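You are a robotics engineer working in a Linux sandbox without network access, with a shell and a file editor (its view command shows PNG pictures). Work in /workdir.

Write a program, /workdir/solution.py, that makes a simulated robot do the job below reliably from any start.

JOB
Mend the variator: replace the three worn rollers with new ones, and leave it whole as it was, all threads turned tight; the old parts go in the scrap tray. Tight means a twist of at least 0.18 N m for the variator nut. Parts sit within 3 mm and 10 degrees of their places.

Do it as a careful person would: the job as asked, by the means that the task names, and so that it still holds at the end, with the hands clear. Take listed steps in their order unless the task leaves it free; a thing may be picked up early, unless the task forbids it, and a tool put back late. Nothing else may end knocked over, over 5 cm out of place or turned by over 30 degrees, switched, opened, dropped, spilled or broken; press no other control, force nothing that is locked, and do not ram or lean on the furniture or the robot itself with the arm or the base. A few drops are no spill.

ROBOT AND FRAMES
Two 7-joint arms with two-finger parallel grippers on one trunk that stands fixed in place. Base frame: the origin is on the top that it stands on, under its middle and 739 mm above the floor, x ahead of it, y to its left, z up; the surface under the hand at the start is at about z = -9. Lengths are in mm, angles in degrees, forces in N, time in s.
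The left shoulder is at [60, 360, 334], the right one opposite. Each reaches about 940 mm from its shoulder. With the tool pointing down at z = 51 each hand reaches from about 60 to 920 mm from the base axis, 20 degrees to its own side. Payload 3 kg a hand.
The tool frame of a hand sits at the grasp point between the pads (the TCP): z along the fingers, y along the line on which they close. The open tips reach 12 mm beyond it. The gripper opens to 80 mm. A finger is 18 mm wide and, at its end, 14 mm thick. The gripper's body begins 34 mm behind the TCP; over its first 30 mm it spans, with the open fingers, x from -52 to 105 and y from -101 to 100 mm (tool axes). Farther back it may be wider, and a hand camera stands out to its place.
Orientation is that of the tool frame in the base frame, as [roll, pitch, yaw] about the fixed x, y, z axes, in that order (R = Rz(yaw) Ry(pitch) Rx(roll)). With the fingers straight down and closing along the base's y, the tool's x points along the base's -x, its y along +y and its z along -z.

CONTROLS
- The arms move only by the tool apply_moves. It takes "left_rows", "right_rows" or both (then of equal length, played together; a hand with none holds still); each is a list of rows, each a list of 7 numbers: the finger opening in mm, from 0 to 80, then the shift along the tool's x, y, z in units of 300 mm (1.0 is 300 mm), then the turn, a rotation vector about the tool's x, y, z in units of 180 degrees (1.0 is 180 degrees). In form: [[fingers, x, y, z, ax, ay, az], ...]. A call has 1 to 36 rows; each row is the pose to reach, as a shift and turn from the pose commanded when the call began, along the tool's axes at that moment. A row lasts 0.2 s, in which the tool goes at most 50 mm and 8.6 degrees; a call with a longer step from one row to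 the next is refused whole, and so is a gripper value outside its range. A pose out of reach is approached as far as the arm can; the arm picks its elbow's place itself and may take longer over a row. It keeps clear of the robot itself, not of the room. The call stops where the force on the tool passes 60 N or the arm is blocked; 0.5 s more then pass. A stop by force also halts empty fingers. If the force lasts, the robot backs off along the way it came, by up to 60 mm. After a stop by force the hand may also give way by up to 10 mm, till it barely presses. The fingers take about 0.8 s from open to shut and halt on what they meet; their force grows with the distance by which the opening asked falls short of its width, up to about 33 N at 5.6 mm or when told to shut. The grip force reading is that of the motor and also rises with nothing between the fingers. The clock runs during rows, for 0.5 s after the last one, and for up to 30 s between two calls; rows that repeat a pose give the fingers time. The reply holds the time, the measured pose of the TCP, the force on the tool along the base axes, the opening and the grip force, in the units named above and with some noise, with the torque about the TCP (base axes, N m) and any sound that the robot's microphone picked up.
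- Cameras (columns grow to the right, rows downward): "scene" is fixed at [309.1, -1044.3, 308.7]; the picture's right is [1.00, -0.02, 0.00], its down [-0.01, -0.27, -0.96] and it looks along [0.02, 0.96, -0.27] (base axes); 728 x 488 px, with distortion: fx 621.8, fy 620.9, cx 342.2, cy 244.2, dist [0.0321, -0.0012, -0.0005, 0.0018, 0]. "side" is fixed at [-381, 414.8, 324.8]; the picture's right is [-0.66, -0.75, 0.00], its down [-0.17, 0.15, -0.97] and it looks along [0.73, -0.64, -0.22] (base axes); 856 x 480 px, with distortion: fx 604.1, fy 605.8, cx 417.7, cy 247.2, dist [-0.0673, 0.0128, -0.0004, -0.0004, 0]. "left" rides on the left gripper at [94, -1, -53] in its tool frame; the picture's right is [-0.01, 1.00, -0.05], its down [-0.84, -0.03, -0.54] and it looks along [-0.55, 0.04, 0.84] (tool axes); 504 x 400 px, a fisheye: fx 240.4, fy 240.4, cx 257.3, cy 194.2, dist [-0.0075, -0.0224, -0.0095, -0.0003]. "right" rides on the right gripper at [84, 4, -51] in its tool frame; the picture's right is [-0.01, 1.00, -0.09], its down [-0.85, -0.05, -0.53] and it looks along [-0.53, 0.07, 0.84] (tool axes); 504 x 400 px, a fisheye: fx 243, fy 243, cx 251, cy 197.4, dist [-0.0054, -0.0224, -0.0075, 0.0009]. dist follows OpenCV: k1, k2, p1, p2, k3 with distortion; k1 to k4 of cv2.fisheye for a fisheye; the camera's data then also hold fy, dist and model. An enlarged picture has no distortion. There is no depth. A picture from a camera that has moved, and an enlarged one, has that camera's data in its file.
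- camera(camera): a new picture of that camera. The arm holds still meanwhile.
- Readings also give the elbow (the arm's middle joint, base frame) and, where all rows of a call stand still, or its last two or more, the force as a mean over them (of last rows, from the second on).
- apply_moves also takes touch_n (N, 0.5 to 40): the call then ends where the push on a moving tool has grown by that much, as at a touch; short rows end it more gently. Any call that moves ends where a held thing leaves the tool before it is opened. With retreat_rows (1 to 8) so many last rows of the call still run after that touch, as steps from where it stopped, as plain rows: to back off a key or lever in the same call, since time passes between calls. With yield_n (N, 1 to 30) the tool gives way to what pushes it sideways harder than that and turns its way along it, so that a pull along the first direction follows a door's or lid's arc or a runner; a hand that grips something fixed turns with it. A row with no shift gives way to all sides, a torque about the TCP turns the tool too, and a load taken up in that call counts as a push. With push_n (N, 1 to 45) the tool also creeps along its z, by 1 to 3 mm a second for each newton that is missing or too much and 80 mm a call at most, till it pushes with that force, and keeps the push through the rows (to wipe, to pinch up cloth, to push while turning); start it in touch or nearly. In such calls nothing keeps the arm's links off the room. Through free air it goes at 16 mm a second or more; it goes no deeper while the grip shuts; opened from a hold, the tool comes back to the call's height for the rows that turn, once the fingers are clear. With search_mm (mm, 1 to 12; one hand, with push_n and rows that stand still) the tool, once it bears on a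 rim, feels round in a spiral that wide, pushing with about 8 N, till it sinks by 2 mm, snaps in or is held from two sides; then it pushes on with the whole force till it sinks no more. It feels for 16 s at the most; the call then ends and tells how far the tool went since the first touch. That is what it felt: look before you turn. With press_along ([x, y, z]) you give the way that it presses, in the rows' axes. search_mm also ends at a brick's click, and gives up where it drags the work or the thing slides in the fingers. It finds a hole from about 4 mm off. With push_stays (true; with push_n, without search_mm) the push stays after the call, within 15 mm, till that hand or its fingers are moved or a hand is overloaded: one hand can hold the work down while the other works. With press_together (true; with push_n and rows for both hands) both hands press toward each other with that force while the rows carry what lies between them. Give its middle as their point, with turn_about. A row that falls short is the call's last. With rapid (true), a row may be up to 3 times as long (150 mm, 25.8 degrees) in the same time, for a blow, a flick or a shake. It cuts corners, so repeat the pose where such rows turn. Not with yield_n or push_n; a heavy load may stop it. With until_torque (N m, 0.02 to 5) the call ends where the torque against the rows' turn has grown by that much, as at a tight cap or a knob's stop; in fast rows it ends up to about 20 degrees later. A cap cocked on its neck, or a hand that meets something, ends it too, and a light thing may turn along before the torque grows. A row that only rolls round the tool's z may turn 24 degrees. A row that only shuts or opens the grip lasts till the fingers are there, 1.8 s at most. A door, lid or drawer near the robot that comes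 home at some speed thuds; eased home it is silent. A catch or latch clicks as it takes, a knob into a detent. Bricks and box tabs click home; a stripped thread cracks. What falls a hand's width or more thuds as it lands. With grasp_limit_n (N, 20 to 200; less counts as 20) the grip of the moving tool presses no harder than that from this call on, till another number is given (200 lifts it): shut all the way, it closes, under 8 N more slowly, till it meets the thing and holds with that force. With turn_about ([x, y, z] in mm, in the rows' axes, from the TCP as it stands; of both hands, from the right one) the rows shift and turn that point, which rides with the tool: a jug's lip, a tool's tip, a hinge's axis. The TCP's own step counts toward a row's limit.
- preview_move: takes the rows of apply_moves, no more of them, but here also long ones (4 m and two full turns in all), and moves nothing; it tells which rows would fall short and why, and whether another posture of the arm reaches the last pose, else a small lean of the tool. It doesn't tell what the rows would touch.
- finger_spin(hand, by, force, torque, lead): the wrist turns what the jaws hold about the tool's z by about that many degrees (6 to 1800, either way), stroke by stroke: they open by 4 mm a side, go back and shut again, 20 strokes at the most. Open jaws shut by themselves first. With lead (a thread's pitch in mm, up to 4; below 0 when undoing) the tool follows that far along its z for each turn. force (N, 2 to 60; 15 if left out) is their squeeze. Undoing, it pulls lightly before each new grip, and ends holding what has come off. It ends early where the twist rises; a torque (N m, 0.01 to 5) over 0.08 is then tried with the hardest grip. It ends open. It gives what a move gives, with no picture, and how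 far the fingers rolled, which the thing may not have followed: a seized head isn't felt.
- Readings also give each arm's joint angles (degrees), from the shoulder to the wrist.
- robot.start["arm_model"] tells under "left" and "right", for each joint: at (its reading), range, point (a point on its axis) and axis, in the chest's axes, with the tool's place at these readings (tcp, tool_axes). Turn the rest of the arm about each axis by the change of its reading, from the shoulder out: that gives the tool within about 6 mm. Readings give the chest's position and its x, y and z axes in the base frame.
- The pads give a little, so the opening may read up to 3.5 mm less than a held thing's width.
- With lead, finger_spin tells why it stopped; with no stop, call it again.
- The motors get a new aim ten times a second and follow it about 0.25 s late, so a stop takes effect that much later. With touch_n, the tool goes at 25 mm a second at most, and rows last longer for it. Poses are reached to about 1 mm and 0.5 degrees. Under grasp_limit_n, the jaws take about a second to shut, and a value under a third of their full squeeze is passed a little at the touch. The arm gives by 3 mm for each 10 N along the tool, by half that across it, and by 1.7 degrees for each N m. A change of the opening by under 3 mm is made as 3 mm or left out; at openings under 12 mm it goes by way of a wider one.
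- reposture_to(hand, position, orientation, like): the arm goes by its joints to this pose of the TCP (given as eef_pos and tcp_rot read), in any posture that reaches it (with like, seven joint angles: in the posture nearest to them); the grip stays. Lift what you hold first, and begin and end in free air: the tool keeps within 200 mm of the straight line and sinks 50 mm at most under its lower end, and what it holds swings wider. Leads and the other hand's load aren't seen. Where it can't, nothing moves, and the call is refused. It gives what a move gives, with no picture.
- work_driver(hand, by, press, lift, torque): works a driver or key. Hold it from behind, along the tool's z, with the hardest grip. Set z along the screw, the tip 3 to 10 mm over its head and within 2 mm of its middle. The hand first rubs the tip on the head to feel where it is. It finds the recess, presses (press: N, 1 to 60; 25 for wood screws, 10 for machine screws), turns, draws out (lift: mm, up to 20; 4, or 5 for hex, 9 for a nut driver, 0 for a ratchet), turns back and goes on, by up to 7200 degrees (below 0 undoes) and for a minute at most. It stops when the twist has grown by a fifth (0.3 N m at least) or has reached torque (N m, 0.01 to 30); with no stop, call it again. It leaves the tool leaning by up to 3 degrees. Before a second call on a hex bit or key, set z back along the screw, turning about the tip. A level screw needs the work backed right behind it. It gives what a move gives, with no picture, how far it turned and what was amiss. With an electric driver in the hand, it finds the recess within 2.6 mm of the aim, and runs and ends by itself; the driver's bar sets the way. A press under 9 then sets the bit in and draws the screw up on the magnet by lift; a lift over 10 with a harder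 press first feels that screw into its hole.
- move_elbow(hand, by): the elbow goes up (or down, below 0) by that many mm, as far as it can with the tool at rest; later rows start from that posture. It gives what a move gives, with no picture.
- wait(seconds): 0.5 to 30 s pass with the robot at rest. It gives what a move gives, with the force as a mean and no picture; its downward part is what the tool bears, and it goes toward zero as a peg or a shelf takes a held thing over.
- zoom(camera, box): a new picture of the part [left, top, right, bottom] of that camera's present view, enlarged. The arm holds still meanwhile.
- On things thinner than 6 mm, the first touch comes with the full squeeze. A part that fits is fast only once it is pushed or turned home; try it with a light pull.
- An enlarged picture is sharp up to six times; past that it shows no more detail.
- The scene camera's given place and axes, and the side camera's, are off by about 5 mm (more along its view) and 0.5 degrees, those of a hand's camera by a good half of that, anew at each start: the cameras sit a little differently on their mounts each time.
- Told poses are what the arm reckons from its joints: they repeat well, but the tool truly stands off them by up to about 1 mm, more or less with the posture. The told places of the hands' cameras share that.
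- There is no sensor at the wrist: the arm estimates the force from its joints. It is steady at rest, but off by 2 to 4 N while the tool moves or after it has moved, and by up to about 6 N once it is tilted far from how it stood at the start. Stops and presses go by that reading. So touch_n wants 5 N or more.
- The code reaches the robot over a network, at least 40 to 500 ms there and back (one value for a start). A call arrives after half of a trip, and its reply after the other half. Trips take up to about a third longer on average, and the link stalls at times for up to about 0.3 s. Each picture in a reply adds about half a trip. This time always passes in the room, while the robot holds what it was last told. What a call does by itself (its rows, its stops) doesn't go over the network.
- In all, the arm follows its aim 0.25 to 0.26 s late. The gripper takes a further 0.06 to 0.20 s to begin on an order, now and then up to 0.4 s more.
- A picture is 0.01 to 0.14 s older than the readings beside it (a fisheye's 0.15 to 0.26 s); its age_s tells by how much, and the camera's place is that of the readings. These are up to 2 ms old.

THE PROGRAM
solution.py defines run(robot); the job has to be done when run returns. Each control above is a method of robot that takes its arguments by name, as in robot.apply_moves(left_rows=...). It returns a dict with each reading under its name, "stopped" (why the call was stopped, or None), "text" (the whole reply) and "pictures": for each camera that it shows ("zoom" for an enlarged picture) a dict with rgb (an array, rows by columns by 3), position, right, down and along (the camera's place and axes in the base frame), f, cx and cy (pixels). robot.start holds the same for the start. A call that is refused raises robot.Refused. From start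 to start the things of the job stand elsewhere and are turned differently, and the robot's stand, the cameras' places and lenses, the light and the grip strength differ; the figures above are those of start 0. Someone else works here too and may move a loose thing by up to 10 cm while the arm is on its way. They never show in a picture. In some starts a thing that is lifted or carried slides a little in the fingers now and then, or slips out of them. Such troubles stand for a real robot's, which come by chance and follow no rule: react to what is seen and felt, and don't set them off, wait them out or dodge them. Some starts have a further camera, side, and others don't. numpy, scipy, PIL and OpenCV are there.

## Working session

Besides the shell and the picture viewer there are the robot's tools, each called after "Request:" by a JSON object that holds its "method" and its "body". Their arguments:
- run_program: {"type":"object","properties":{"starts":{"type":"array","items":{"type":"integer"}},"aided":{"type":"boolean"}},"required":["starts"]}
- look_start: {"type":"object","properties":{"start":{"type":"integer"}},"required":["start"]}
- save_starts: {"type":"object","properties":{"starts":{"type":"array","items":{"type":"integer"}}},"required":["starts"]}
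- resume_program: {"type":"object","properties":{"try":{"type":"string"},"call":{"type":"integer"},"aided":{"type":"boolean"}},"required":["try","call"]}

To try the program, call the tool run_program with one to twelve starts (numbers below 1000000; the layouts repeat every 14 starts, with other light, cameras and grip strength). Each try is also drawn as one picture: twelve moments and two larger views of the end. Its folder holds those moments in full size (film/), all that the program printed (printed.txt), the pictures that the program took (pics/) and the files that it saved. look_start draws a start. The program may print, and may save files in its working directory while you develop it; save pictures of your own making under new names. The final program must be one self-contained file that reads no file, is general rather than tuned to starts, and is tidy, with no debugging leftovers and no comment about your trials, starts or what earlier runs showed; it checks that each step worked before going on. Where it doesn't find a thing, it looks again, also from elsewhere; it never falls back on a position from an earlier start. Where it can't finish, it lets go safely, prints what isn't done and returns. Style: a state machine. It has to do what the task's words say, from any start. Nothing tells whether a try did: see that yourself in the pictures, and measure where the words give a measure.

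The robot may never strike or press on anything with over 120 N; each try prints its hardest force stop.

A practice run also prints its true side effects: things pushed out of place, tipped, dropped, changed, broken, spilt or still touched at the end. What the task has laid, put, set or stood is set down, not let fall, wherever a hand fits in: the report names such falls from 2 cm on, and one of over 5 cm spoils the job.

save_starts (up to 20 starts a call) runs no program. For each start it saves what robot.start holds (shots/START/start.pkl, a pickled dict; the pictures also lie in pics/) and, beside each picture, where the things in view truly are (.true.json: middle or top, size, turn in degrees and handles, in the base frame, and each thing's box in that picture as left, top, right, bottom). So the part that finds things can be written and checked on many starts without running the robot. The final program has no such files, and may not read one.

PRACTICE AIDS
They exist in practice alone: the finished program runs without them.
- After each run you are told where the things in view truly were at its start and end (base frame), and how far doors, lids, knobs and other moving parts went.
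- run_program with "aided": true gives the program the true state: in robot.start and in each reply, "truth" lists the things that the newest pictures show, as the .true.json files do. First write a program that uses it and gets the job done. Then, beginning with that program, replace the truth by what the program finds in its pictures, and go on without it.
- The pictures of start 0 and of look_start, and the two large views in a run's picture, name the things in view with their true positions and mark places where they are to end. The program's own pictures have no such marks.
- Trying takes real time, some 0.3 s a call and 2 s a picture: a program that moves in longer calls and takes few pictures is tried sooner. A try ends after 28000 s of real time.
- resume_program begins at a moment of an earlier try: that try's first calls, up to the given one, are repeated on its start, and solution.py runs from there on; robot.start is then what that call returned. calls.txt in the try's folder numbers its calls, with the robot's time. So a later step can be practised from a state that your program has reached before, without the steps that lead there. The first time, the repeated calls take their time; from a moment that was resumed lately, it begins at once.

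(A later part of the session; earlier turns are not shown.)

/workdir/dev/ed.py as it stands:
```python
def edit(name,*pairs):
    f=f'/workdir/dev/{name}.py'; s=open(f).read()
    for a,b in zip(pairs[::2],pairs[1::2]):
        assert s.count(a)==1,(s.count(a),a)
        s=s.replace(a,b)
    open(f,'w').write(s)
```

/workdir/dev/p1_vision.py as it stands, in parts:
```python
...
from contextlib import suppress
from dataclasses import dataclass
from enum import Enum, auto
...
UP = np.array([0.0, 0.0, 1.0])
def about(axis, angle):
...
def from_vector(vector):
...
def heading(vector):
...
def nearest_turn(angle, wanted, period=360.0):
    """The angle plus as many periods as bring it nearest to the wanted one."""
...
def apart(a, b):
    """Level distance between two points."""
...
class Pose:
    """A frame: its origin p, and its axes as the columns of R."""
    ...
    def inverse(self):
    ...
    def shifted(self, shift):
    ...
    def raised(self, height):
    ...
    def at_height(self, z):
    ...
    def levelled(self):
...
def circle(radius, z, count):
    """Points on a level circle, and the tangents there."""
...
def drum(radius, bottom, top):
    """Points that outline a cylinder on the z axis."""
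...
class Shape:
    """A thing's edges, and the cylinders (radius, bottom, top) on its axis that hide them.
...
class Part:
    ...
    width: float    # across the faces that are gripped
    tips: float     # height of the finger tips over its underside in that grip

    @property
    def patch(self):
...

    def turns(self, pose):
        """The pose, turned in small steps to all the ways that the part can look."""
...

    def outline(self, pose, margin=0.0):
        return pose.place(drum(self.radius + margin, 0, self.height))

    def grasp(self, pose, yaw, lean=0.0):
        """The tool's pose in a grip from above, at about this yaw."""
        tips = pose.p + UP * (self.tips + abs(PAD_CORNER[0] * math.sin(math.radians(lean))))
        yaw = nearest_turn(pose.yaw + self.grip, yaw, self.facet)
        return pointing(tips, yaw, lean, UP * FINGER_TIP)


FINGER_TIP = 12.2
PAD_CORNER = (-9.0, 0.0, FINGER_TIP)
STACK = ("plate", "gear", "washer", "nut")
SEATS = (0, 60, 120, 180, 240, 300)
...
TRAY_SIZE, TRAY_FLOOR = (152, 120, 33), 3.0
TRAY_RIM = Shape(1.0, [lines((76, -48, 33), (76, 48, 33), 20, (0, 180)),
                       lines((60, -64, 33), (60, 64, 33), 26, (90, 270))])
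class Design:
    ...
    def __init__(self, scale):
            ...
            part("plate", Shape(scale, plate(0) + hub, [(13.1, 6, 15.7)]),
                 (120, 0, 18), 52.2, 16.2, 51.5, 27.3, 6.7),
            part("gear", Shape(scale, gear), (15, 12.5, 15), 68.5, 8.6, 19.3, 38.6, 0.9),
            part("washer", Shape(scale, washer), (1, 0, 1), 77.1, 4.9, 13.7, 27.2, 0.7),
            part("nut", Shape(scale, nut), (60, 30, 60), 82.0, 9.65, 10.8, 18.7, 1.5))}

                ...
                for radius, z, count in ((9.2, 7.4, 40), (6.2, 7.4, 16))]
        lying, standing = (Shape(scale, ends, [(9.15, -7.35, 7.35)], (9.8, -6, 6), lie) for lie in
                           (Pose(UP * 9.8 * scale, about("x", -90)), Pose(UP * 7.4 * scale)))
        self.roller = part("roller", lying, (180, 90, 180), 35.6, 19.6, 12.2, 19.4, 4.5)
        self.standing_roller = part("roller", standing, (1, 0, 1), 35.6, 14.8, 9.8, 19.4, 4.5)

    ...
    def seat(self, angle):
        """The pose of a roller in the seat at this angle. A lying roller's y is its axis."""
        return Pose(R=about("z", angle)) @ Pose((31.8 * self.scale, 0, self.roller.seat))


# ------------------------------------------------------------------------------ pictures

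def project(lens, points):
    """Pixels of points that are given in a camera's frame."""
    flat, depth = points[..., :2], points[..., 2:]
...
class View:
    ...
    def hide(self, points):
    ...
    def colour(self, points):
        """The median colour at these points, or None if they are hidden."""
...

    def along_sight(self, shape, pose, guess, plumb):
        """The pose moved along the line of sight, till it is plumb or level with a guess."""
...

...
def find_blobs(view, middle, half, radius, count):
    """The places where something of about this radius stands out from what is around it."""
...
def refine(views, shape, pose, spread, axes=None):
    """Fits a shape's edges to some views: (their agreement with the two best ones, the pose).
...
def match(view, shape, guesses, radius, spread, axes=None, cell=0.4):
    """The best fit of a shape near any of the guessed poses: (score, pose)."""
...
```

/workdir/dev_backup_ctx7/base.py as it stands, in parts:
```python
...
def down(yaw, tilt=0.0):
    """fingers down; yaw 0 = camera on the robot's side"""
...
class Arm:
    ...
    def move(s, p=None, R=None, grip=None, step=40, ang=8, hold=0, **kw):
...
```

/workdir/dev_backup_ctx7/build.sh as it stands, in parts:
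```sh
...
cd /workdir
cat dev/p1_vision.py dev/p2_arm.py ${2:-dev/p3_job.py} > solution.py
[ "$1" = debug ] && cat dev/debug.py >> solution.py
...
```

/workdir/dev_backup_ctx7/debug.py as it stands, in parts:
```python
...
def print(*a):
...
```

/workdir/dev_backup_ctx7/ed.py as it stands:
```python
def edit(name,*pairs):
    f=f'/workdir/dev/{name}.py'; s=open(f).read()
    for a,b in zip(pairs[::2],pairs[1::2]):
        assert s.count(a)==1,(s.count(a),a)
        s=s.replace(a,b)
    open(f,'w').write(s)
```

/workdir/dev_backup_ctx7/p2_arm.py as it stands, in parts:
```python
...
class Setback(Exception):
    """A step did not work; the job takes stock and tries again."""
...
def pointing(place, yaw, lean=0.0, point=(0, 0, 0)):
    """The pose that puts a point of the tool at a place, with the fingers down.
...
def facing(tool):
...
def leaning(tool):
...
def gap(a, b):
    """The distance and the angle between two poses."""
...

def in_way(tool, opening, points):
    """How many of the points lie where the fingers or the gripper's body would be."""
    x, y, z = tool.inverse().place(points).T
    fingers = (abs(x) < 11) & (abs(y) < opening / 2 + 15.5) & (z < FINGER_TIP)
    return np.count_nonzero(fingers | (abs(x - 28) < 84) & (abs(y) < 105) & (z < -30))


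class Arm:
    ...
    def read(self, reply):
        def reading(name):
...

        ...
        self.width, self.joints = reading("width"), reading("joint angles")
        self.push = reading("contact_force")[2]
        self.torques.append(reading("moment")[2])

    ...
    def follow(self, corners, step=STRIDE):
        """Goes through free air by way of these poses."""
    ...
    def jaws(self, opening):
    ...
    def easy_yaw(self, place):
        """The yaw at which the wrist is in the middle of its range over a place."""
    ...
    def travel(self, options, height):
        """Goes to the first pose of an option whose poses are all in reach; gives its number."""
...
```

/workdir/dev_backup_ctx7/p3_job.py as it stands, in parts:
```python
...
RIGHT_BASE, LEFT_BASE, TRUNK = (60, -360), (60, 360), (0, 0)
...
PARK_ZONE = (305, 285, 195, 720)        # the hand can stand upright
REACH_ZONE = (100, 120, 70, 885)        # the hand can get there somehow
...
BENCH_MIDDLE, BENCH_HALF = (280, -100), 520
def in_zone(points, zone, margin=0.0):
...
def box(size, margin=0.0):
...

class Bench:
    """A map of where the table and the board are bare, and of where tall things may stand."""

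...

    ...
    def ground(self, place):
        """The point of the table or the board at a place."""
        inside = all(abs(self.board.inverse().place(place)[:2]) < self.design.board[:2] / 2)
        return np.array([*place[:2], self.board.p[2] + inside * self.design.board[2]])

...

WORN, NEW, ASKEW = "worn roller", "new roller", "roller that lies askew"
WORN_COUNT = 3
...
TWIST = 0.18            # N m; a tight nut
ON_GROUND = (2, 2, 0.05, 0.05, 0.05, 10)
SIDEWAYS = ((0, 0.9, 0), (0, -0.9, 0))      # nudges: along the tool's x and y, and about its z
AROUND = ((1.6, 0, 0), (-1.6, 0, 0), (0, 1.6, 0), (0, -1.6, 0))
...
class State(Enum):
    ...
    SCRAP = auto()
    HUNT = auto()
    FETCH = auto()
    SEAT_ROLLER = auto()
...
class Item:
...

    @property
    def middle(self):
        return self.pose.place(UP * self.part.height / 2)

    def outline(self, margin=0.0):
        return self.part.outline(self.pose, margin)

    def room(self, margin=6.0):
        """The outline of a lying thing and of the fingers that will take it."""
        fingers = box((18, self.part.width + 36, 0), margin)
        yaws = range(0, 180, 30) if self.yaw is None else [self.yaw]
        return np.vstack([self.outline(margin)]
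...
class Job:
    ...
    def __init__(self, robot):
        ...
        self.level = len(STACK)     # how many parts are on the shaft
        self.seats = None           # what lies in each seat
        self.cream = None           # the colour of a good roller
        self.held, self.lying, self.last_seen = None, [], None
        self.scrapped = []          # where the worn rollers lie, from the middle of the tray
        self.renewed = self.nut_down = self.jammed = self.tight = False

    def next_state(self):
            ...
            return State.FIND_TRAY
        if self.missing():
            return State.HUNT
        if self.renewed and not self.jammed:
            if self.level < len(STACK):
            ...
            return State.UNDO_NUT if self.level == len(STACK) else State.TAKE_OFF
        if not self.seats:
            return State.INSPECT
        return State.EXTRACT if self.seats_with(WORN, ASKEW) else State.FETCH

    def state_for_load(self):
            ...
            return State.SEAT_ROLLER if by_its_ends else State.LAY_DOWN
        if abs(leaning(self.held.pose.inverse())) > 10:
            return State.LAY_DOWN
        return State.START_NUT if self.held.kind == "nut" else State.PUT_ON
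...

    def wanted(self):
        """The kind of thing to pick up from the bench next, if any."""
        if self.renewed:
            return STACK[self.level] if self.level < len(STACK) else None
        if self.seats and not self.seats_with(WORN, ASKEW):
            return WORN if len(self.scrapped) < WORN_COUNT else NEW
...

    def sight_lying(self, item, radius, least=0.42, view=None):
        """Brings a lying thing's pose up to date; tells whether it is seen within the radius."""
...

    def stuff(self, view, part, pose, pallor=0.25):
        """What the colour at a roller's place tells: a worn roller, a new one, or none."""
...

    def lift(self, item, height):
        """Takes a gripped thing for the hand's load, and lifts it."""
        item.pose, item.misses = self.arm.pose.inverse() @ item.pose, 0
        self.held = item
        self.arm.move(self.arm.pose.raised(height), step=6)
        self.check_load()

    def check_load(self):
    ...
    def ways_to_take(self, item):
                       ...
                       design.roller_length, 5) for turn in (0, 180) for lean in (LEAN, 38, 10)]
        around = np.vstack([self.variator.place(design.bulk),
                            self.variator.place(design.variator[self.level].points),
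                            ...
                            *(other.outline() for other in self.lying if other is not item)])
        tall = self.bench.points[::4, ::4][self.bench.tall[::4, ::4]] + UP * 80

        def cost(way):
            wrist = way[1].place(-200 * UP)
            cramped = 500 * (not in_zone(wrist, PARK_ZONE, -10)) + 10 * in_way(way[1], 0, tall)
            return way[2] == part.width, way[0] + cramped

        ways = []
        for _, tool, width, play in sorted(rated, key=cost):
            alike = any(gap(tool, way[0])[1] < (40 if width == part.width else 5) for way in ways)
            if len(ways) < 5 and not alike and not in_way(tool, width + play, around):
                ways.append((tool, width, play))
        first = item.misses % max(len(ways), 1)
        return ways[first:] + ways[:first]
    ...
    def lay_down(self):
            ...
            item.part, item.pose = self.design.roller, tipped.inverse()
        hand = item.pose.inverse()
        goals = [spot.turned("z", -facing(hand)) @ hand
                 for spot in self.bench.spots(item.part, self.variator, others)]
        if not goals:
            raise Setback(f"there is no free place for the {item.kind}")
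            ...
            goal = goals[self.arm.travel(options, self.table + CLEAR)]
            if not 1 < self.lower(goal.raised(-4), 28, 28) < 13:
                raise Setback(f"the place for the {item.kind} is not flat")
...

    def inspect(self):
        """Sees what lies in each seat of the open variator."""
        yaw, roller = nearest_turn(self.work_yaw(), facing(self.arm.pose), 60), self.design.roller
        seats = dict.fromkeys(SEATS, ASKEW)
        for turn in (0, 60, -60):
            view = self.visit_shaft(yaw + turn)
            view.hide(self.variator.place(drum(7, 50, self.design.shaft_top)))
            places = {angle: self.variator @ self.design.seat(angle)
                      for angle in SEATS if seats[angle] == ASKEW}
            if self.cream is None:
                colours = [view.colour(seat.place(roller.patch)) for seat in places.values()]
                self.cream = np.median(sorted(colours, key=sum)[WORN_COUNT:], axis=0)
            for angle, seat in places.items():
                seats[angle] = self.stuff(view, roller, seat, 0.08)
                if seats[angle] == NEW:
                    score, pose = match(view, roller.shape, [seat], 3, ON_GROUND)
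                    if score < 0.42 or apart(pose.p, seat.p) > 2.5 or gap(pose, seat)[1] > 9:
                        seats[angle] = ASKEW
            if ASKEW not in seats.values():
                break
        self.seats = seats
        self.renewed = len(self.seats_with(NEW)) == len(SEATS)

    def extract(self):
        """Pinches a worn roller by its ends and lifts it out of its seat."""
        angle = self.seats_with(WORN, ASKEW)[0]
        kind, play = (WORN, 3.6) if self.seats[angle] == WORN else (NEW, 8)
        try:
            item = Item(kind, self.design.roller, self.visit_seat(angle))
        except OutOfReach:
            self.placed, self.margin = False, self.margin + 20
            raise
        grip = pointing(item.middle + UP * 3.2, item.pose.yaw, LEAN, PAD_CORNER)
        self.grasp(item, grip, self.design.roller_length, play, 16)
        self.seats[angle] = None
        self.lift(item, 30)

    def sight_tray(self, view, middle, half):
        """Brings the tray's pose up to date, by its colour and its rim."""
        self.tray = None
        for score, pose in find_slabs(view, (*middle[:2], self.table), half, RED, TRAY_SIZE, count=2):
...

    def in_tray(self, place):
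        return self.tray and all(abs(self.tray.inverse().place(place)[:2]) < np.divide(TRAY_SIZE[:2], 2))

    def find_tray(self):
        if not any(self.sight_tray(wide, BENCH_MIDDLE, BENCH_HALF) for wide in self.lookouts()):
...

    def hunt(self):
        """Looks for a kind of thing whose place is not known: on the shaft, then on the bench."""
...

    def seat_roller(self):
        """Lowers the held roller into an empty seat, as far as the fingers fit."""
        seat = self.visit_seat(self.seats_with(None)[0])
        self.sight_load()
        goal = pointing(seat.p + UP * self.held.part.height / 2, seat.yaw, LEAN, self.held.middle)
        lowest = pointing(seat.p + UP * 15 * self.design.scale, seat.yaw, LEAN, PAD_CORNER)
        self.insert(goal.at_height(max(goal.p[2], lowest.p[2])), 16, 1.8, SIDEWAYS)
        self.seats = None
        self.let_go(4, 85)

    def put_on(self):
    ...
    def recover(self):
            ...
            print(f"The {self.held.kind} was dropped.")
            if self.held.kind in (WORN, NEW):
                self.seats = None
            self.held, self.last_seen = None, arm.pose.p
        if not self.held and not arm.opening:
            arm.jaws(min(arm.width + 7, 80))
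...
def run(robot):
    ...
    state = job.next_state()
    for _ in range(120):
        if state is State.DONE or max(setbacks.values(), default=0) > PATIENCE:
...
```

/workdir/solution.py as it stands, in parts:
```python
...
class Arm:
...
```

```bash
cd /workdir; python3 - <<'E'
import sys; sys.path.insert(0,'dev')
from ed import edit
edit('p1_vision',
"""    tips: float     # height of the finger tips over its underside in that grip
""","""    tips: float     # height of the finger tips over its underside in that grip
    spare: float    # by how much they may be higher
""",
'''        tips = pose.p + UP * (self.tips + abs(PAD_CORNER[0] * math.sin(math.radians(lean))))
        yaw = nearest_turn(pose.yaw + self.grip, yaw, self.facet)
        return pointing(tips, yaw, lean, UP * FINGER_TIP)
''','''        heel = -np.clip(0.26 * lean, 0, 8)
        height = self.tips + (heel - PAD_CORNER[0]) * abs(math.sin(math.radians(lean)))
        tips = pose.place(UP * self.height / 2) + UP * (height - self.height / 2)
        yaw = nearest_turn(pose.yaw + self.grip, yaw, self.facet)
        return pointing(tips, yaw, lean, (heel, 0, FINGER_TIP))
''',
'''    def outline(self, pose, margin=0.0):
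        return pose.place(drum''','''    def around(self, middle, axes):
        """The pose that has these axes and the part's middle at a place."""
        return Pose(middle - axes[:, 2] * self.height / 2, axes)

    def tumbled(self, middle, most):
        """The poses about a middle that are tilted by up to some angle, to any side."""
        tilts = [np.zeros(3)] + [tilt for angle in range(15, most + 1, 15)
                                 for tilt in circle(angle, 0, min(angle // 3 + 1, 20))[0]]
        return [pose for tilt in tilts for pose in self.turns(self.around(middle, from_vector(tilt)))]

    def outline(self, pose, margin=0.0):
        return pose.place(drum''',
"27.3, 6.7)","27.3, 6.7, 5)","38.6, 0.9)","38.6, 0.9, 4.5)","27.2, 0.7)","27.2, 0.7, 1.4)","18.7, 1.5))}","18.7, 1.5, 5))}",
"12.2, 19.4, 4.5)","12.2, 19.4, 4.5, 3.7)","9.8, 19.4, 4.5)","9.8, 19.4, 4.5, 7)",
"""        lying, standing = (Shape(scale, ends, [(9.15, -7.35, 7.35)], (9.8, -6, 6), lie) for lie in
""","""        core, tube = [(9.15, -7.35, 7.35)], (9.8, -5.8, 5.8)
        lying, standing = (Shape(scale, ends, core, tube, lie) for lie in
""",
"""        self.roller = part("roller", lying""","""        self.pinched_roller = Shape(scale, [circle(9, 0, 4)], core, tube, lying.lie)
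        self.roller = part("roller", lying""",
'''        return Pose(R=about("z", angle)) @ Pose((31.8 * self.scale, 0, self.roller.seat))
''','''        return Pose(R=about("z", angle)) @ Pose((31.8 * self.scale, 0, self.roller.seat))

    def relief(self, level):
        """Points on what stands out of the variator, with so many parts on its shaft."""
        shape = self.variator[level]
        return np.vstack([shape.points, *(circle(r, top, 72)[0] for r, _, top in shape.solids)])
''')
edit('p2_arm',
'''def in_way(tool, opening, points):
    """How many of the points lie where the fingers or the gripper's body would be."""
    x, y, z = tool.inverse().place(points).T
    fingers = (abs(x) < 11) & (abs(y) < opening / 2 + 15.5) & (z < FINGER_TIP)
''','''def in_way(tool, width, play, points):
    """How many of the points lie where the gripper or its fingers, as they shut, would be."""
    x, y, z = tool.inverse().place(points).T
    beside = abs(y) - width / 2
    fingers = (abs(x) < 10.5) & (beside > -1) & (beside < play / 2 + 15.5) & (z < FINGER_TIP)
''',
"""        self.push = reading("contact_force")[2]
""","")
edit('p3_job',
'''class Bench:
''','''def within(place, pose, size, margin=0.0):
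    """Whether a place lies over a box."""
    return all(abs(pose.inverse().place(place)[:2]) < np.divide(size[:2], 2) + margin)


class Bench:
''',
"""        inside = all(abs(self.board.inverse().place(place)[:2]) < self.design.board[:2] / 2)
""","""        inside = within(place, self.board, self.design.board)
""",
'''WORN, NEW, ASKEW = "worn roller", "new roller", "roller that lies askew"''','''WORN, NEW = "worn roller", "new roller"''',
"""ON_GROUND = (2, 2, 0.05, 0.05, 0.05, 10)
""","""ON_GROUND, LOOSE = (2, 2, 0.05, 0.05, 0.05, 10), (6, 6, 8, 8, 8, 10)
""",
"""    HUNT = auto()
""","""    RUMMAGE = auto()
    HUNT = auto()
""",
"""        self.seats = None           # what lies in each seat
""","""        self.seats = dict.fromkeys(SEATS)       # what lies in each seat
""",
"""        self.renewed = self.nut_down = self.jammed = self.tight = False
""","""        self.astray = None          # the kind of thing that may have fallen onto the variator
        self.mirages = []           # places where something only looked like a part from afar
        self.inspected = self.nut_down = self.jammed = self.tight = False
""",
"""        if self.missing():
            return State.HUNT
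""","""        if self.astray:
            return State.RUMMAGE
        if self.strays():
            return State.FETCH
        if self.missing():
            return State.HUNT
""",
"""        if not self.seats:
            return State.INSPECT
        return State.EXTRACT if self.seats_with(WORN, ASKEW) else State.FETCH
""","""        if not self.inspected:
            return State.INSPECT
        return State.EXTRACT if self.seats_with(WORN) else State.FETCH
""",
"""        if abs(leaning(self.held.pose.inverse())) > 10:
""","""        if self.held.pose.tilt < 176:
""",
'''    def wanted(self):
''','''    @property
    def renewed(self):
        return self.inspected and len(self.seats_with(NEW)) == len(SEATS)

    def strays(self):
        """The things that lie on top of the variator."""
        return [item for item in self.lying
                if apart(item.middle, self.variator.p) < 65 and item.middle[2] > self.table + 35]

    def wanted(self):
''',
"""        if self.seats and not self.seats_with(WORN, ASKEW):""","""        if self.inspected and not self.seats_with(WORN):""")
s=open('dev/p3_job.py').read()
def swap(start,end,new):
    global s
    a=s.index(start); b=s.index(end,a); s=s[:a]+new+s[b:]
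swap("    def sight_lying(","    def stuff(",'''    def sight_lying(self, item, radius):
        """Brings a lying thing's pose up to date; tells whether it is seen within the radius."""
        view, shape = self.look(item.outline(radius + 5)), item.part.shape
        slabs = (self.bench.board, self.design.board), (self.variator, self.design.foot)
        tops = [self.table] + [self.table + size[2] for pose, size in slabs
                               if within(item.middle, pose, size, 20)]
        places = [item.pose] + [view.along_sight(shape, item.pose, item.pose.at_height(top))
                                for top in tops if 3 < abs(top - item.pose.p[2]) < 15]
        guesses = [guess for place in places for guess in item.part.turns(place)]
        score, pose = match(view, shape, guesses, radius, LOOSE)
        if score < 0.42 or not self.has_colour(view, Item(item.kind, item.part, pose)):
            return False
        top = min(tops, key=lambda top: abs(top - pose.p[2]))
        if pose.tilt < 4 and abs(top - pose.p[2]) < 2.7:
            flat = view.along_sight(shape, pose, pose.at_height(top)).levelled()
            pose = refine([view], shape, flat, ON_GROUND)[1]
        item.pose = pose
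        return True

    def sight_load(self):
        """Brings the held thing's pose in the hand up to date; it may have slid down."""
        item, tool = self.held, self.arm.pose
        shape, guesses = item.part.shape, item.part.turns(tool @ item.pose)
        if item.kind == NEW:
            item.pose = item.part.around(item.middle * (1, 0, 1), pointing(UP, 0, LEAN).R.T)
            shape, guesses = self.design.pinched_roller, [tool @ item.pose]
        guess, view = tool @ item.pose, self.arm.look(tool.place(item.outline(9)))
        score, pose = match(view, shape, [g.raised(-slid) for slid in (0, 3, 6) for g in guesses],
                            6, (3, 0.5, 4, 0.5, 0.1 if item.kind == NEW else 3, 5), tool.R)
        if score < 0.35:
            item.misses += 2
            raise Setback(f"the {item.kind} has shifted in the fingers")
        if item.kind != "plate":
            slid = guess.p[2] - view.along_sight(shape, pose, guess, plumb=True).p[2]
            print("  slid", round(slid, 1))
            pose = view.along_sight(shape, pose, guess, plumb=slid > 1)
        item.pose = tool.inverse() @ pose

    def has_colour(self, view, item):
        return item.kind in STACK or item.kind == self.stuff(view, item.part, item.pose)

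''')
swap("        around = np.vstack([self.variator.place(design.bulk),","        tall = self.bench.points[::4",'''        around = np.vstack([self.variator.place(design.relief(self.level)),
                            self.bench.board.place(design.board_edges.points),
                            *([self.tray.place(TRAY_RIM.points)] if self.tray else []),
                            *((self.variator @ design.seat(angle) @ design.roller.shape.lie)
                              .place(design.roller.shape.points) for angle in self.seats_with(WORN, NEW)),
                            *(other.outline() for other in self.lying if other is not item)])
''')
swap("            alike = any(gap(tool","        first = item.misses",'''            if len(ways) == 5 or any(gap(tool, way[0])[1] < (40 if width == part.width else 5) for way in ways):
                continue
            asides = (0,) if abs(leaning(tool)) > 5 else (0, 5, -5)
            for rise, aside in itertools.product((0, part.spare / 2, part.spare), asides):
                grip = tool.raised(rise) @ Pose((aside, 0, 0))
                if not any(in_way(grip.raised(z), width, play, around) for z in (0, 12, 24)):
                    ways.append((grip, width, play))
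                    break
''')
swap("        hand = item.pose.inverse()\n        goals = [spot","        if not goals:",'''        lean = np.clip(leaning(item.pose.inverse()), -TIP_BACK, TIP_OVER)
        hand = pointing(np.zeros(3), 0, lean, item.middle)
        hand = hand.raised(-hand.place(item.outline())[:, 2].min())
        goals = [spot @ hand for spot in self.bench.spots(item.part, self.variator, others)]
''')
swap("    def inspect(","    def sight_tray(",'''    def inspect(self):
        """Sees what lies in each seat of the open variator."""
        yaw, roller = nearest_turn(self.work_yaw(), facing(self.arm.pose), 60), self.design.roller
        doubted = set(self.seats_with(NEW))
        for turn in (0, 60, -60):
            view = self.visit_shaft(yaw + turn)
            view.hide(self.variator.place(drum(7, 50, self.design.shaft_top)))
            places = {angle: self.variator @ self.design.seat(angle) for angle in SEATS}
            if not any(self.seats.values()):
                colours = [view.colour(seat.place(roller.patch)) for seat in places.values()]
                self.cream = np.median(sorted(colours, key=sum)[WORN_COUNT:], axis=0)
                self.seats = {angle: self.stuff(view, roller, places[angle]) for angle in SEATS}
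            for angle in list(doubted):
                score, pose = match(view, roller.shape, [places[angle]], 3, ON_GROUND)
                if (score > 0.42 and self.seat_of(pose) == angle
                        and self.stuff(view, roller, pose, 0.08) == NEW):
                    doubted.remove(angle)
            if not doubted:
                break
        self.seats.update(dict.fromkeys(doubted))
        self.inspected, self.astray = True, NEW if doubted else None

    def seat_of(self, pose):
        """The seat in which a roller with this pose lies squarely, if any."""
        for angle in SEATS:
            seat = self.variator @ self.design.seat(angle)
            if gap(pose, seat)[0] < 2.5 and abs(pose.R[:, 1] @ seat.R[:, 1]) > 0.988:
                return angle
        return None

    def extract(self):
        """Pinches a worn roller by its ends and lifts it out of its seat."""
        angle = self.seats_with(WORN)[0]
        try:
            item = Item(WORN, self.design.roller, self.visit_seat(angle))
        except OutOfReach:
            self.placed, self.margin = False, self.margin + 20
            raise
        grip = pointing(item.middle + UP * 3.2, item.pose.yaw, LEAN, PAD_CORNER)
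        self.grasp(item, grip, self.design.roller_length, 3.6, 16)
        self.seats[angle] = None
        self.lift(item, 30)

''')
swap("    def in_tray(","    def find_tray(","")
swap("    def hunt(","    def seat_roller(",'''    def rummage(self):
        """Looks from all sides for a thing that may have fallen onto the variator."""
        kind, design, views = self.astray, self.design, []
        self.arm.jaws(80)
        for turn in (110, 0, -110):
            views.append(self.visit_shaft(self.arm.easy_yaw(self.variator.p) + turn))
        self.astray = None
        if kind == STACK[self.level] and self.sight_on_shaft(kind):
            self.level += 1
            return
        part = design.parts.get(kind, design.standing_roller)
        for pose in self.find_loose(views, kind, part):
            item = Item(kind, part, pose)
            if kind not in STACK and abs(pose.R[2, 2]) < 0.7:
                axes = about("z", heading(pose.R[:, 2]) - 90) @ about("x", 90 - pose.tilt)
                item = Item(kind, design.roller, design.roller.around(item.middle, axes))
            if item.part is design.roller and self.seat_of(item.pose) is not None:
                self.seats[self.seat_of(item.pose)] = kind
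            else:
                self.lying.append(item)

    def find_loose(self, views, kind, part):
        return []

    def glimpse(self, kind, place):
        """The thing of a kind that, from afar, seems to lie at a place; or None."""
        design, ground = self.design, Pose(self.bench.ground(place))
        forms = [design.parts[kind]] if kind in STACK else [design.roller, design.standing_roller]
        view = self.look(forms[0].outline(ground, forms[0].radius + 5))
        for part in forms:
            score, pose = match(view, part.shape, part.turns(ground), part.radius, ON_GROUND)
            item = Item(kind, part, pose.levelled())
            if score > 0.55 and self.has_colour(view, item):
                return item
        return None

    def hunt(self):
        """Looks over the bench for a kind of thing whose place is not known."""
        kind = self.missing()[0]
        near = self.bench.board.p if self.last_seen is None or kind == NEW else self.last_seen
        radius = self.design.parts.get(kind, self.design.roller).radius
        count = len(self.seats_with(None)) if kind == NEW else 1
        self.arm.jaws(80)
        glimpsed = []
        for wide in self.lookouts():
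            earlier = list(glimpsed)
            places = find_blobs(wide, (*BENCH_MIDDLE, self.table + 12), BENCH_HALF, radius, 24)
            for place in sorted(places, key=lambda place: apart(place, near)):
                if (any(apart(place, item.middle) < item.part.radius + 4 for item in self.lying)
                        or any(apart(place, mirage) < 15 for mirage in self.mirages)
                        or apart(place, self.variator.p) < 60 or not in_zone(place, REACH_ZONE)
                        or self.tray and within(place, self.tray, TRAY_SIZE)):
                    continue
                item = self.glimpse(kind, place)
                if item:
                    glimpsed.append(item.middle)
                    if not self.bench.is_tall(place) or any(apart(item.middle, p) < 5 for p in earlier):
                        self.lying.append(item)
                        count -= 1
                if not count:
                    break
            if kind not in self.missing():
                return
        self.astray, self.mirages = kind, []
        raise Setback(f"the {kind} is not in sight")

    def fetch(self):
        """Picks up the thing that is in the way, or else the one that is wanted next."""
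        def ease(item):
            ways = self.ways_to_take(item)
            return -item.misses, -ways[0][1] if ways else -99, apart(item.pose.p, LEFT_BASE)

        item = max(self.strays() or [item for item in self.lying if item.kind == self.wanted()], key=ease)
        for _ in range(3):
            ways, before = self.ways_to_take(item), replace(item)
            hover = self.table + np.interp(apart(before.middle, LEFT_BASE), (200, 320), (75, CLEAR))
            try:
                tool, width, play = ways[self.arm.travel([[way[0].raised(50), way[0]] for way in ways], hover)]
            except OutOfReach:
                break
            self.arm.jaws(width + play)
            if not self.sight_lying(item, 12):
                break
            turn = nearest_turn(item.pose.yaw - before.pose.yaw, 0, item.part.period)
            if (np.linalg.norm(item.middle - before.middle) < 6 and abs(turn) < 12
                    and item.pose.R[:, 2] @ before.pose.R[:, 2] > 0.99):
                item.misses += 1
                self.grasp(item, Pose(item.middle, about("z", turn)) @ tool.shifted(-before.middle), width, play, 22)
                self.lying.remove(item)
                self.lift(item, 30, self.way_out(item))
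                return
        self.lying.remove(item)
        self.mirages.append(item.middle)
        self.last_seen = item.middle
        self.astray = item.kind if apart(item.middle, self.variator.p) < 110 else None
        raise Setback(f"the {item.kind} is not to be had where it was seen")

    def way_out(self, item):
        """The shift that frees a thing from under the variator's overhanging parts."""
        outward = (item.middle - self.variator.p) * (1, 1, 0)
        over = [radius for radius, bottom, _ in self.design.variator[self.level].solids
                if self.table + bottom > item.middle[2]]
        lack = max(over, default=0) + item.part.radius + 3 - np.linalg.norm(outward)
        return (lack > 0) * (outward / np.linalg.norm(outward) * lack + UP * 2)

''')
open('dev/p3_job.py','w').write(s)
edit('p3_job',
"""            cramped = 500 * (not in_zone(wrist, PARK_ZONE, -10)) + 10 * in_way(way[1], 0, tall)
            return way[2] == part.width, way[0] + cramped
""","""            cramped = 500 * (not in_zone(wrist, PARK_ZONE, -10)) + 10 * in_way(way[1], 0, 0, tall)
            skew = abs(way[1].R[:, 1] @ item.pose.R[:, 2])
            return skew > 0.3, way[2] == part.width, way[0] + cramped + 1500 * skew
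""",
"""            if not 1 < self.lower(goal.raised(-4), 28, 28) < 13:""","""            if self.lower(goal.raised(-4), 28, 28) > 13:""",
'''    def lift(self, item, height):
        """Takes a gripped thing for the hand's load, and lifts it."""
''','''    def lift(self, item, height, shift=(0, 0, 0)):
        """Takes a gripped thing for the hand's load, shifts it and lifts it."""
''',
"""        self.arm.move(self.arm.pose.raised(height), step=6)
        self.check_load()
""","""        self.arm.follow([self.arm.pose.shifted(shift).raised(z) for z in (0, height)], step=6)
        self.check_load()
""",
"""seat.yaw, LEAN, self.held.middle)
""","""seat.yaw, LEAN, self.held.middle * (1, 0, 1))
""",
"""        seat = self.visit_seat(self.seats_with(None)[0])
""","""        angle = self.seats_with(None)[0]
        seat = self.visit_seat(angle)
""",
"""        self.insert(goal.at_height(max(goal.p[2], lowest.p[2])), 16, 1.8, SIDEWAYS)
        self.seats = None
        self.let_go(4, 85)
""","""        if lowest.p[2] > goal.p[2] + 7:
            self.held.misses += 2
            raise Setback("the roller sits too high in the fingers")
        self.insert(goal.at_height(max(goal.p[2], lowest.p[2])), 16, 1.8, SIDEWAYS)
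        self.seats[angle], self.inspected = NEW, False
        self.let_go(4, 85)
""",
"""            if self.held.kind in (WORN, NEW):
                self.seats = None
            self.held, self.last_seen = None, arm.pose.p
""","""            self.astray = self.held.kind if apart(arm.pose.p, self.variator.p) < 200 else None
            self.held, self.last_seen = None, arm.pose.p
""")
edit('p1_vision',"from dataclasses import dataclass","from dataclasses import dataclass, replace",
"def along_sight(self, shape, pose, guess, plumb):","def along_sight(self, shape, pose, guess, plumb=False):")
E
python3 - <<'E'
import pickle
d=pickle.load(open('/workdir/runs/026_start108/percept.pkl','rb'))
for t in d['views'][48]['truth']:
    if 'roller' in t['name'] or 'plate' in t['name']: print(t)
E
grep -h "heard" /workdir/runs/026*/log.txt | sed -E "s/.*heard/heard/" | sort | uniq -c
```

```text
{'name': 'cream roller', 'centre': [353.0, -205.0, 41.0], 'size': [19.0, 19.0, 14.0], 'yaw': -93.0, 'tilt': 90, 'foot_top_z': [31.0, 51.0]}
{'name': 'cream roller', 'centre': [356.0, -143.0, 41.0], 'size': [19.0, 19.0, 14.0], 'yaw': -93.0, 'tilt': 90, 'foot_top_z': [30.0, 52.0]}
{'name': 'cream roller', 'centre': [382.0, -160.0, 41.0], 'size': [19.0, 19.0, 14.0], 'yaw': 27.0, 'tilt': 90, 'foot_top_z': [32.0, 50.0]}
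{'name': 'cream roller', 'centre': [328.0, -189.0, 43.0], 'size': [19.0, 19.0, 14.0], 'yaw': -135.0, 'tilt': 37, 'foot_top_z': [30.0, 56.0]}
{'name': 'cream roller', 'centre': [328.0, -157.0, 41.0], 'size': [19.0, 19.0, 14.0], 'yaw': 147.0, 'tilt': 90, 'foot_top_z': [31.0, 50.0]}
{'name': 'cream roller', 'centre': [381.0, -191.0, 41.0], 'size': [19.0, 19.0, 14.0], 'yaw': 147.0, 'tilt': 90, 'foot_top_z': [31.0, 51.0]}
{'name': 'ramp plate', 'centre': [201.0, -100.0, 6.0], 'size': [98.0, 98.0, 16.0], 'yaw': -106.0, 'tilt': 0, 'foot_top_z': [-2.0, 14.0]}
{'name': 'worn roller', 'centre': [411.0, -419.0, 12.0], 'size': [19.0, 19.0, 14.0], 'yaw': 113.0, 'tilt': 90, 'foot_top_z': [1.0, 23.0]}
{'name': 'worn roller', 'centre': [369.0, -401.0, 12.0], 'size': [19.0, 19.0, 14.0], 'yaw': 113.0, 'tilt': 90, 'foot_top_z': [0.0, 24.0]}
{'name': 'worn roller', 'centre': [379.0, -454.0, 12.0], 'size': [19.0, 19.0, 14.0], 'yaw': 113.0, 'tilt': 90, 'foot_top_z': [-1.0, 24.0]}
      1 heard: thud']
```

```bash
cd /workdir; python3 - <<'E'
import sys; sys.path.insert(0,'dev')
from ed import edit
edit('p3_job',
"""                self.seats = {angle: self.stuff(view, roller, places[angle]) for angle in SEATS}
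""","""                kinds = {angle: self.stuff(view, roller, places[angle]) for angle in SEATS}
                if Counter(kinds.values()) != {WORN: WORN_COUNT, NEW: len(SEATS) - WORN_COUNT}:
                    continue
                self.seats = kinds
""",
"""        self.seats.update(dict.fromkeys(doubted))
""","""        if not any(self.seats.values()):
            raise Setback("the worn rollers cannot be told from the good ones")
        self.seats.update(dict.fromkeys(doubted))
""",
"""            ways, before = self.ways_to_take(item), replace(item)
""","""            ways, before = self.ways_to_take(item), replace(item)
            if not ways:
                print("  no way")
                break
""")
E
cat > dev/inject.py <<'E'


# ============================================================ DROP HARNESS (dev only): opens the fingers on the way
_NEAR, _FAR, _KINDS, _MOST, _ORACLE = 170.0, 4000.0, ("nut", "washer", "gear", WORN, NEW), 2, True
_NAMES = {"nut": "variator nut", "washer": "thick washer", "gear": "starter gear", "plate": "ramp plate", WORN: "worn roller", NEW: "cream roller"}
_JOB, _RNG, _DROPS = [], [], Counter()
_send, _init2, _find_loose = Arm.send, Job.__init__, Job.find_loose


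def _drop_init(self, robot):
    _init2(self, robot)
    _JOB.append(self)
    _RNG.append(np.random.default_rng(int(1e4 * abs(self.arm.mount.p.sum()))))


def _drop_send(self, rows, **limits):
    job = _JOB[0] if _JOB else None
    if job and job.held and not limits and self.width > 5 and job.held.kind in _KINDS and _DROPS[job.held.kind] < _MOST:
        last = self.pose.p
        for k, row in enumerate(rows):
            p = self.pose.place(np.array(row[1:4]) * 300)
            step, last, r = apart(p, last) + 0.15 * abs(p[2] - last[2]), p, apart(p, job.variator.p)
            if p[2] > job.table + 85 and _RNG[0].random() < step / (_NEAR if r < 100 else _FAR):
                _DROPS[job.held.kind] += 1
                k = max(k - 1, 0)
                rows = [list(x) for x in (rows + rows[-1:] * 3)[:k + 3]]
                for x in rows[k:]:
                    x[0] = self.width + 6
                _send(self, rows)
                self.robot.wait(seconds=2)
                _send(self, self.rows([self.pose] * 2))
                self.look()
                print(f"INJECT {job.held.kind} r{r:.0f} z{p[2] - job.table:.0f} ->", [(*(int(v) for v in (apart(t['centre'], job.variator.p), t['centre'][2] - job.table, t['tilt'])),) for t in _lost(job, job.held.kind, _TRUTH)])
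                return False
    return _send(self, rows, **limits)


def _lost(job, kind, truth):
    known = [i.middle for i in job.lying] + [(job.variator @ job.design.seat(a)).p + UP * 9.6 for a in job.seats_with(WORN, NEW)]
    return [t for t in truth if t["name"] == _NAMES[kind] and all(np.linalg.norm(t["centre"] - k) > 7 for k in known)
            and not any(np.linalg.norm(job.tray.p + s - t["centre"]) < 25 for s in job.scrapped if job.tray)]


def _oracle(self, views, kind, part):
    mine = _find_loose(self, views, kind, part)
    lost = [t for t in _lost(self, kind, sum((v.truth for v in views), [])) if apart(t["centre"], self.variator.p) < 115][-1:]
    _LOG.setdefault("rummages", []).append(dict(views=[v.index for v in views], kind=kind, lost=lost, call=views[0].call, variator=(self.variator.p, self.variator.R)))
    print("  loose", [p.place(UP * part.height / 2) for p in mine], "true", [t["centre"] for t in lost])
    if not _ORACLE or not lost or mine:
        return mine
    guesses = part.tumbled(np.array(lost[0]["centre"]), 60 if kind in STACK else 90)
    score, pose = max((refine(views, part.shape, p, (1, 1, 1, 8, 8, 10)) for v in views for p in search(v, part.shape, guesses, 2.5, 0.5, 3)), key=lambda f: f[0])
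    print(f"ORACLE {score:.2f} t{pose.tilt:.0f}")
    return [pose]


Arm.send, Job.__init__, Job.find_loose = _drop_send, _drop_init, _oracle
E
cat dev/build.sh; sed -i 's/for _ in range(120):/for _ in range(200):/' dev/p3_job.py; dev/build.sh debug; cat dev/inject.py >> solution.py; python3 -c "import solution"; python3 -m pyflakes solution.py 2>/dev/null | head
```

```text
#!/bin/bash
# build.sh [debug [job file]]
cd /workdir
cat dev/p1_vision.py dev/p2_arm.py ${2:-dev/p3_job.py} > solution.py
[ "$1" = debug ] && cat dev/debug.py >> solution.py
python3 -c "import ast;ast.parse(open('solution.py').read())" && wc -l solution.py
1909 solution.py
```

```bash
cd /workdir; echo "PATIENCE = 8" >> dev/inject.py; cat > dev/inj.sh <<'E'
#!/bin/bash
# inj.sh [python line] : debug build with the drop harness
cd /workdir; dev/build.sh debug; cat dev/inject.py >> solution.py; echo "$1" >> solution.py
E
chmod +x dev/inj.sh; dev/inj.sh; rm -f log.txt
```

```text
1909 solution.py
```

Request:
{"method": "run_program", "body": {"starts": [111,112,113,114], "aided": true}}

```text
start 111: the program ran to its end; ended at 1117 s after 875 calls; force stops 0; side effects: va worn2 was dropped, not set down; picture: runs/029_start111/film.png
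truly, at the start (base frame, mm): variator pulley middle [368.0, -235.0, 42.0], turned -79.0 degrees; cream roller middle [212.0, 188.0, 15.0], turned -154.0 degrees; cream roller middle [243.0, 132.0, 15.0], turned -161.0 degrees; cream roller middle [213.0, 221.0, 15.0], turned -161.0 degrees; ramp plate middle [368.0, -235.0, 55.0], turned -79.0 degrees; starter gear middle [368.0, -235.0, 67.0], turned -79.0 degrees; thick washer middle [368.0, -235.0, 74.0], turned -79.0 degrees; variator nut middle [368.0, -235.0, 82.0], turned -123.0 degrees; scrap tray top [405.0, -405.0, 1.0], turned -87.0 degrees; variator leaflet middle [639.0, -66.0, 123.0], turned -74.0 degrees; scrap tray middle [405.0, -405.0, 14.0], turned -87.0 degrees; black rag middle [492.0, 210.0, 14.0], its own corners [[541.0, 259.0, 10.0], [497.0, 241.0, -2.0], [526.0, 222.0, 21.0], [540.0, 209.0, -2.0]], 23% lying open; red towel middle [645.0, -427.0, 18.0], its own corners [[658.0, -426.0, -2.0], [532.0, -391.0, 1.0], [624.0, -501.0, 1.0], [716.0, -427.0, -2.0]], 20% lying open; blue roller board middle [312.0, 175.0, 7.0], turned -71.0 degrees
truly, at the end (base frame, mm): variator pulley middle [379.0, -216.0, 42.0], turned 101.0 degrees; cream roller middle [373.0, -185.0, 41.0], turned 101.0 degrees; cream roller middle [350.0, -205.0, 40.0], turned 161.0 degrees; cream roller middle [212.0, 188.0, 15.0], turned -154.0 degrees; cream roller middle [385.0, -246.0, 40.0], turned -79.0 degrees; cream roller middle [243.0, 132.0, 15.0], turned -161.0 degrees; cream roller middle [213.0, 221.0, 15.0], turned -161.0 degrees; ramp plate middle [359.0, -71.0, 5.0], turned 73.0 degrees; starter gear middle [303.0, -9.0, 1.0], turned 53.0 degrees; thick washer middle [255.0, -90.0, 0.0], turned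 79.0 degrees; variator nut middle [256.0, -258.0, 2.0], turned -47.0 degrees; worn roller middle [401.0, -397.0, 11.0], turned 114.0 degrees; worn roller middle [404.0, -369.0, 11.0], turned 114.0 degrees; worn roller middle [525.0, -83.0, 4.0], turned -69.0 degrees; scrap tray top [405.0, -405.0, 1.0], turned -87.0 degrees; variator leaflet middle [639.0, -66.0, 123.0], turned -74.0 degrees
Not done: the worn rollers are not all in the scrap tray; the new rollers are not all in their seats; not back on the shaft: plate, gear, washer, nut; the nut is not tightened.

start 112: the program ran to its end; ended at 470 s after 321 calls; force stops 0; side effects: none; picture: runs/029_start112/film.png
truly, at the start (base frame, mm): variator pulley middle [221.0, -129.0, 37.0], turned -48.0 degrees; cream roller middle [242.0, -152.0, 35.0], turned -48.0 degrees; cream roller middle [243.0, 121.0, 9.0], turned -177.0 degrees; cream roller middle [227.0, 211.0, 9.0], turned -3.0 degrees; cream roller middle [228.0, 159.0, 9.0], turned -160.0 degrees; ramp plate middle [221.0, -129.0, 50.0], turned -48.0 degrees; starter gear middle [221.0, -129.0, 63.0], turned -48.0 degrees; thick washer middle [221.0, -129.0, 69.0], turned -48.0 degrees; variator nut middle [221.0, -129.0, 76.0], turned -48.0 degrees; worn roller middle [199.0, -105.0, 35.0], turned 132.0 degrees; scrap tray top [370.0, -458.0, -6.0], turned -103.0 degrees; variator leaflet middle [610.0, -95.0, 118.0], turned -78.0 degrees; scrap tray middle [370.0, -458.0, 7.0], turned -103.0 degrees; red towel middle [646.0, -456.0, 11.0], its own corners [[659.0, -456.0, -8.0], [536.0, -414.0, -6.0], [621.0, -529.0, -5.0], [717.0, -460.0, -9.0]], 20% lying open; black rag middle [530.0, 188.0, 8.0], its own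 corners [[580.0, 234.0, 3.0], [536.0, 219.0, -9.0], [564.0, 198.0, 15.0], [577.0, 185.0, -9.0]], 23% lying open; blue roller board middle [329.0, 138.0, 0.0], turned -76.0 degrees
truly, at the end (base frame, mm): 
Not done: the worn rollers are not all in the scrap tray; the new rollers are not all in their seats; not back on the shaft: gear, washer, nut; the nut is not tightened.

start 113: the program ran to its end; ended at 664 s after 423 calls; force stops 0; side effects: va worn1 was dropped, not set down; picture: runs/029_start113/film.png
truly, at the start (base frame, mm): variator pulley middle [376.0, -170.0, 39.0], turned -26.0 degrees; cream roller middle [191.0, 128.0, 11.0], turned -161.0 degrees; cream roller middle [374.0, -139.0, 37.0], turned 94.0 degrees; cream roller middle [196.0, 174.0, 11.0], turned -170.0 degrees; cream roller middle [208.0, 76.0, 11.0], turned -162.0 degrees; cream roller middle [378.0, -201.0, 37.0], turned -86.0 degrees; ramp plate middle [376.0, -170.0, 51.0], turned -26.0 degrees; starter gear middle [376.0, -170.0, 64.0], turned -26.0 degrees; thick washer middle [376.0, -170.0, 70.0], turned -26.0 degrees; variator nut middle [376.0, -170.0, 77.0], turned -26.0 degrees; worn roller middle [348.0, -156.0, 37.0], turned 154.0 degrees; worn roller middle [350.0, -187.0, 37.0], turned -146.0 degrees; scrap tray top [379.0, -419.0, -2.0], turned -98.0 degrees; variator leaflet middle [591.0, -102.0, 136.0], turned -80.0 degrees; black rag middle [485.0, 193.0, 11.0], its own corners [[533.0, 243.0, 6.0], [490.0, 225.0, -6.0], [519.0, 206.0, 18.0], [533.0, 193.0, -6.0]], 23% lying open; scrap tray middle [379.0, -419.0, 12.0], turned -98.0 degrees
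truly, at the end (base frame, mm): variator pulley middle [376.0, -170.0, 39.0], turned -25.0 degrees; cream roller middle [404.0, -183.0, 37.0], turned -25.0 degrees; cream roller middle [191.0, 128.0, 11.0], turned -161.0 degrees; cream roller middle [373.0, -139.0, 37.0], turned 94.0 degrees; cream roller middle [196.0, 174.0, 11.0], turned -170.0 degrees; cream roller middle [209.0, 76.0, 11.0], turned -162.0 degrees; cream roller middle [378.0, -201.0, 37.0], turned -85.0 degrees; ramp plate middle [254.0, -81.0, 2.0], turned 20.0 degrees; starter gear middle [244.0, 41.0, 6.0], turned 68.0 degrees; thick washer middle [350.0, -58.0, -4.0], turned 93.0 degrees; variator nut middle [325.0, 9.0, -2.0], turned 23.0 degrees; worn roller middle [173.0, -96.0, 3.0], turned -24.0 degrees; worn roller middle [340.0, -39.0, 1.0], turned 110.0 degrees; worn roller middle [351.0, -187.0, 37.0], turned -145.0 degrees; scrap tray top [379.0, -419.0, -2.0], turned -98.0 degrees; blue roller board middle [278.0, 119.0, 3.0], turned -72.0 degrees
Not done: the worn rollers are not all in the scrap tray; the new rollers are not all in their seats; not back on the shaft: plate, gear, washer, nut; the nut is not tightened.

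start 114: the program ran to its end; ended at 1153 s after 692 calls; force stops 0; side effects: none; picture: runs/029_start114/film.png
truly, at the start (base frame, mm): variator pulley middle [303.0, -273.0, 37.0], turned -140.0 degrees; cream roller middle [247.0, 66.0, 10.0], turned -173.0 degrees; cream roller middle [249.0, 37.0, 10.0], turned -163.0 degrees; cream roller middle [242.0, 112.0, 10.0], turned -173.0 degrees; ramp plate middle [303.0, -273.0, 50.0], turned -140.0 degrees; starter gear middle [303.0, -273.0, 62.0], turned -140.0 degrees; thick washer middle [303.0, -273.0, 69.0], turned -140.0 degrees; variator nut middle [303.0, -273.0, 75.0], turned -140.0 degrees; scrap tray top [380.0, -498.0, -4.0], turned -93.0 degrees; variator leaflet middle [586.0, -221.0, 134.0], turned -86.0 degrees; scrap tray middle [380.0, -498.0, 9.0], turned -93.0 degrees; black rag middle [564.0, 69.0, 10.0], its own corners [[620.0, 109.0, 5.0], [574.0, 100.0, -7.0], [599.0, 75.0, 17.0], [611.0, 60.0, -7.0]], 23% lying open; blue roller board middle [329.0, 47.0, 2.0], turned -83.0 degrees; red towel middle [595.0, -585.0, 13.0], its own corners [[608.0, -586.0, -6.0], [491.0, -529.0, -4.0], [561.0, -654.0, -3.0], [665.0, -597.0, -7.0]], 20% lying open
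truly, at the end (base frame, mm): variator pulley middle [301.0, -268.0, 37.0], turned -140.0 degrees; cream roller middle [277.0, -288.0, 36.0], turned -140.0 degrees; cream roller middle [295.0, -238.0, 36.0], turned -80.0 degrees; cream roller middle [329.0, -278.0, 36.0], turned -20.0 degrees; cream roller middle [324.0, -248.0, 36.0], turned 40.0 degrees; cream roller middle [272.0, -257.0, 36.0], turned -20.0 degrees; cream roller middle [306.0, -298.0, 36.0], turned 100.0 degrees; ramp plate middle [301.0, -268.0, 50.0], turned -140.0 degrees; starter gear middle [300.0, -268.0, 62.0], turned -139.0 degrees; thick washer middle [300.0, -268.0, 69.0], turned -143.0 degrees; variator nut middle [301.0, -268.0, 75.0], turned 77.0 degrees; worn roller middle [408.0, -470.0, 6.0], turned 110.0 degrees; worn roller middle [351.0, -436.0, 6.0], turned 106.0 degrees; worn roller middle [369.0, -487.0, 6.0], turned -70.0 degrees; scrap tray top [380.0, -498.0, -4.0], turned -93.0 degrees; blue roller board middle [330.0, 48.0, 2.0], turned -83.0 degrees
Done: the variator is mended.
```

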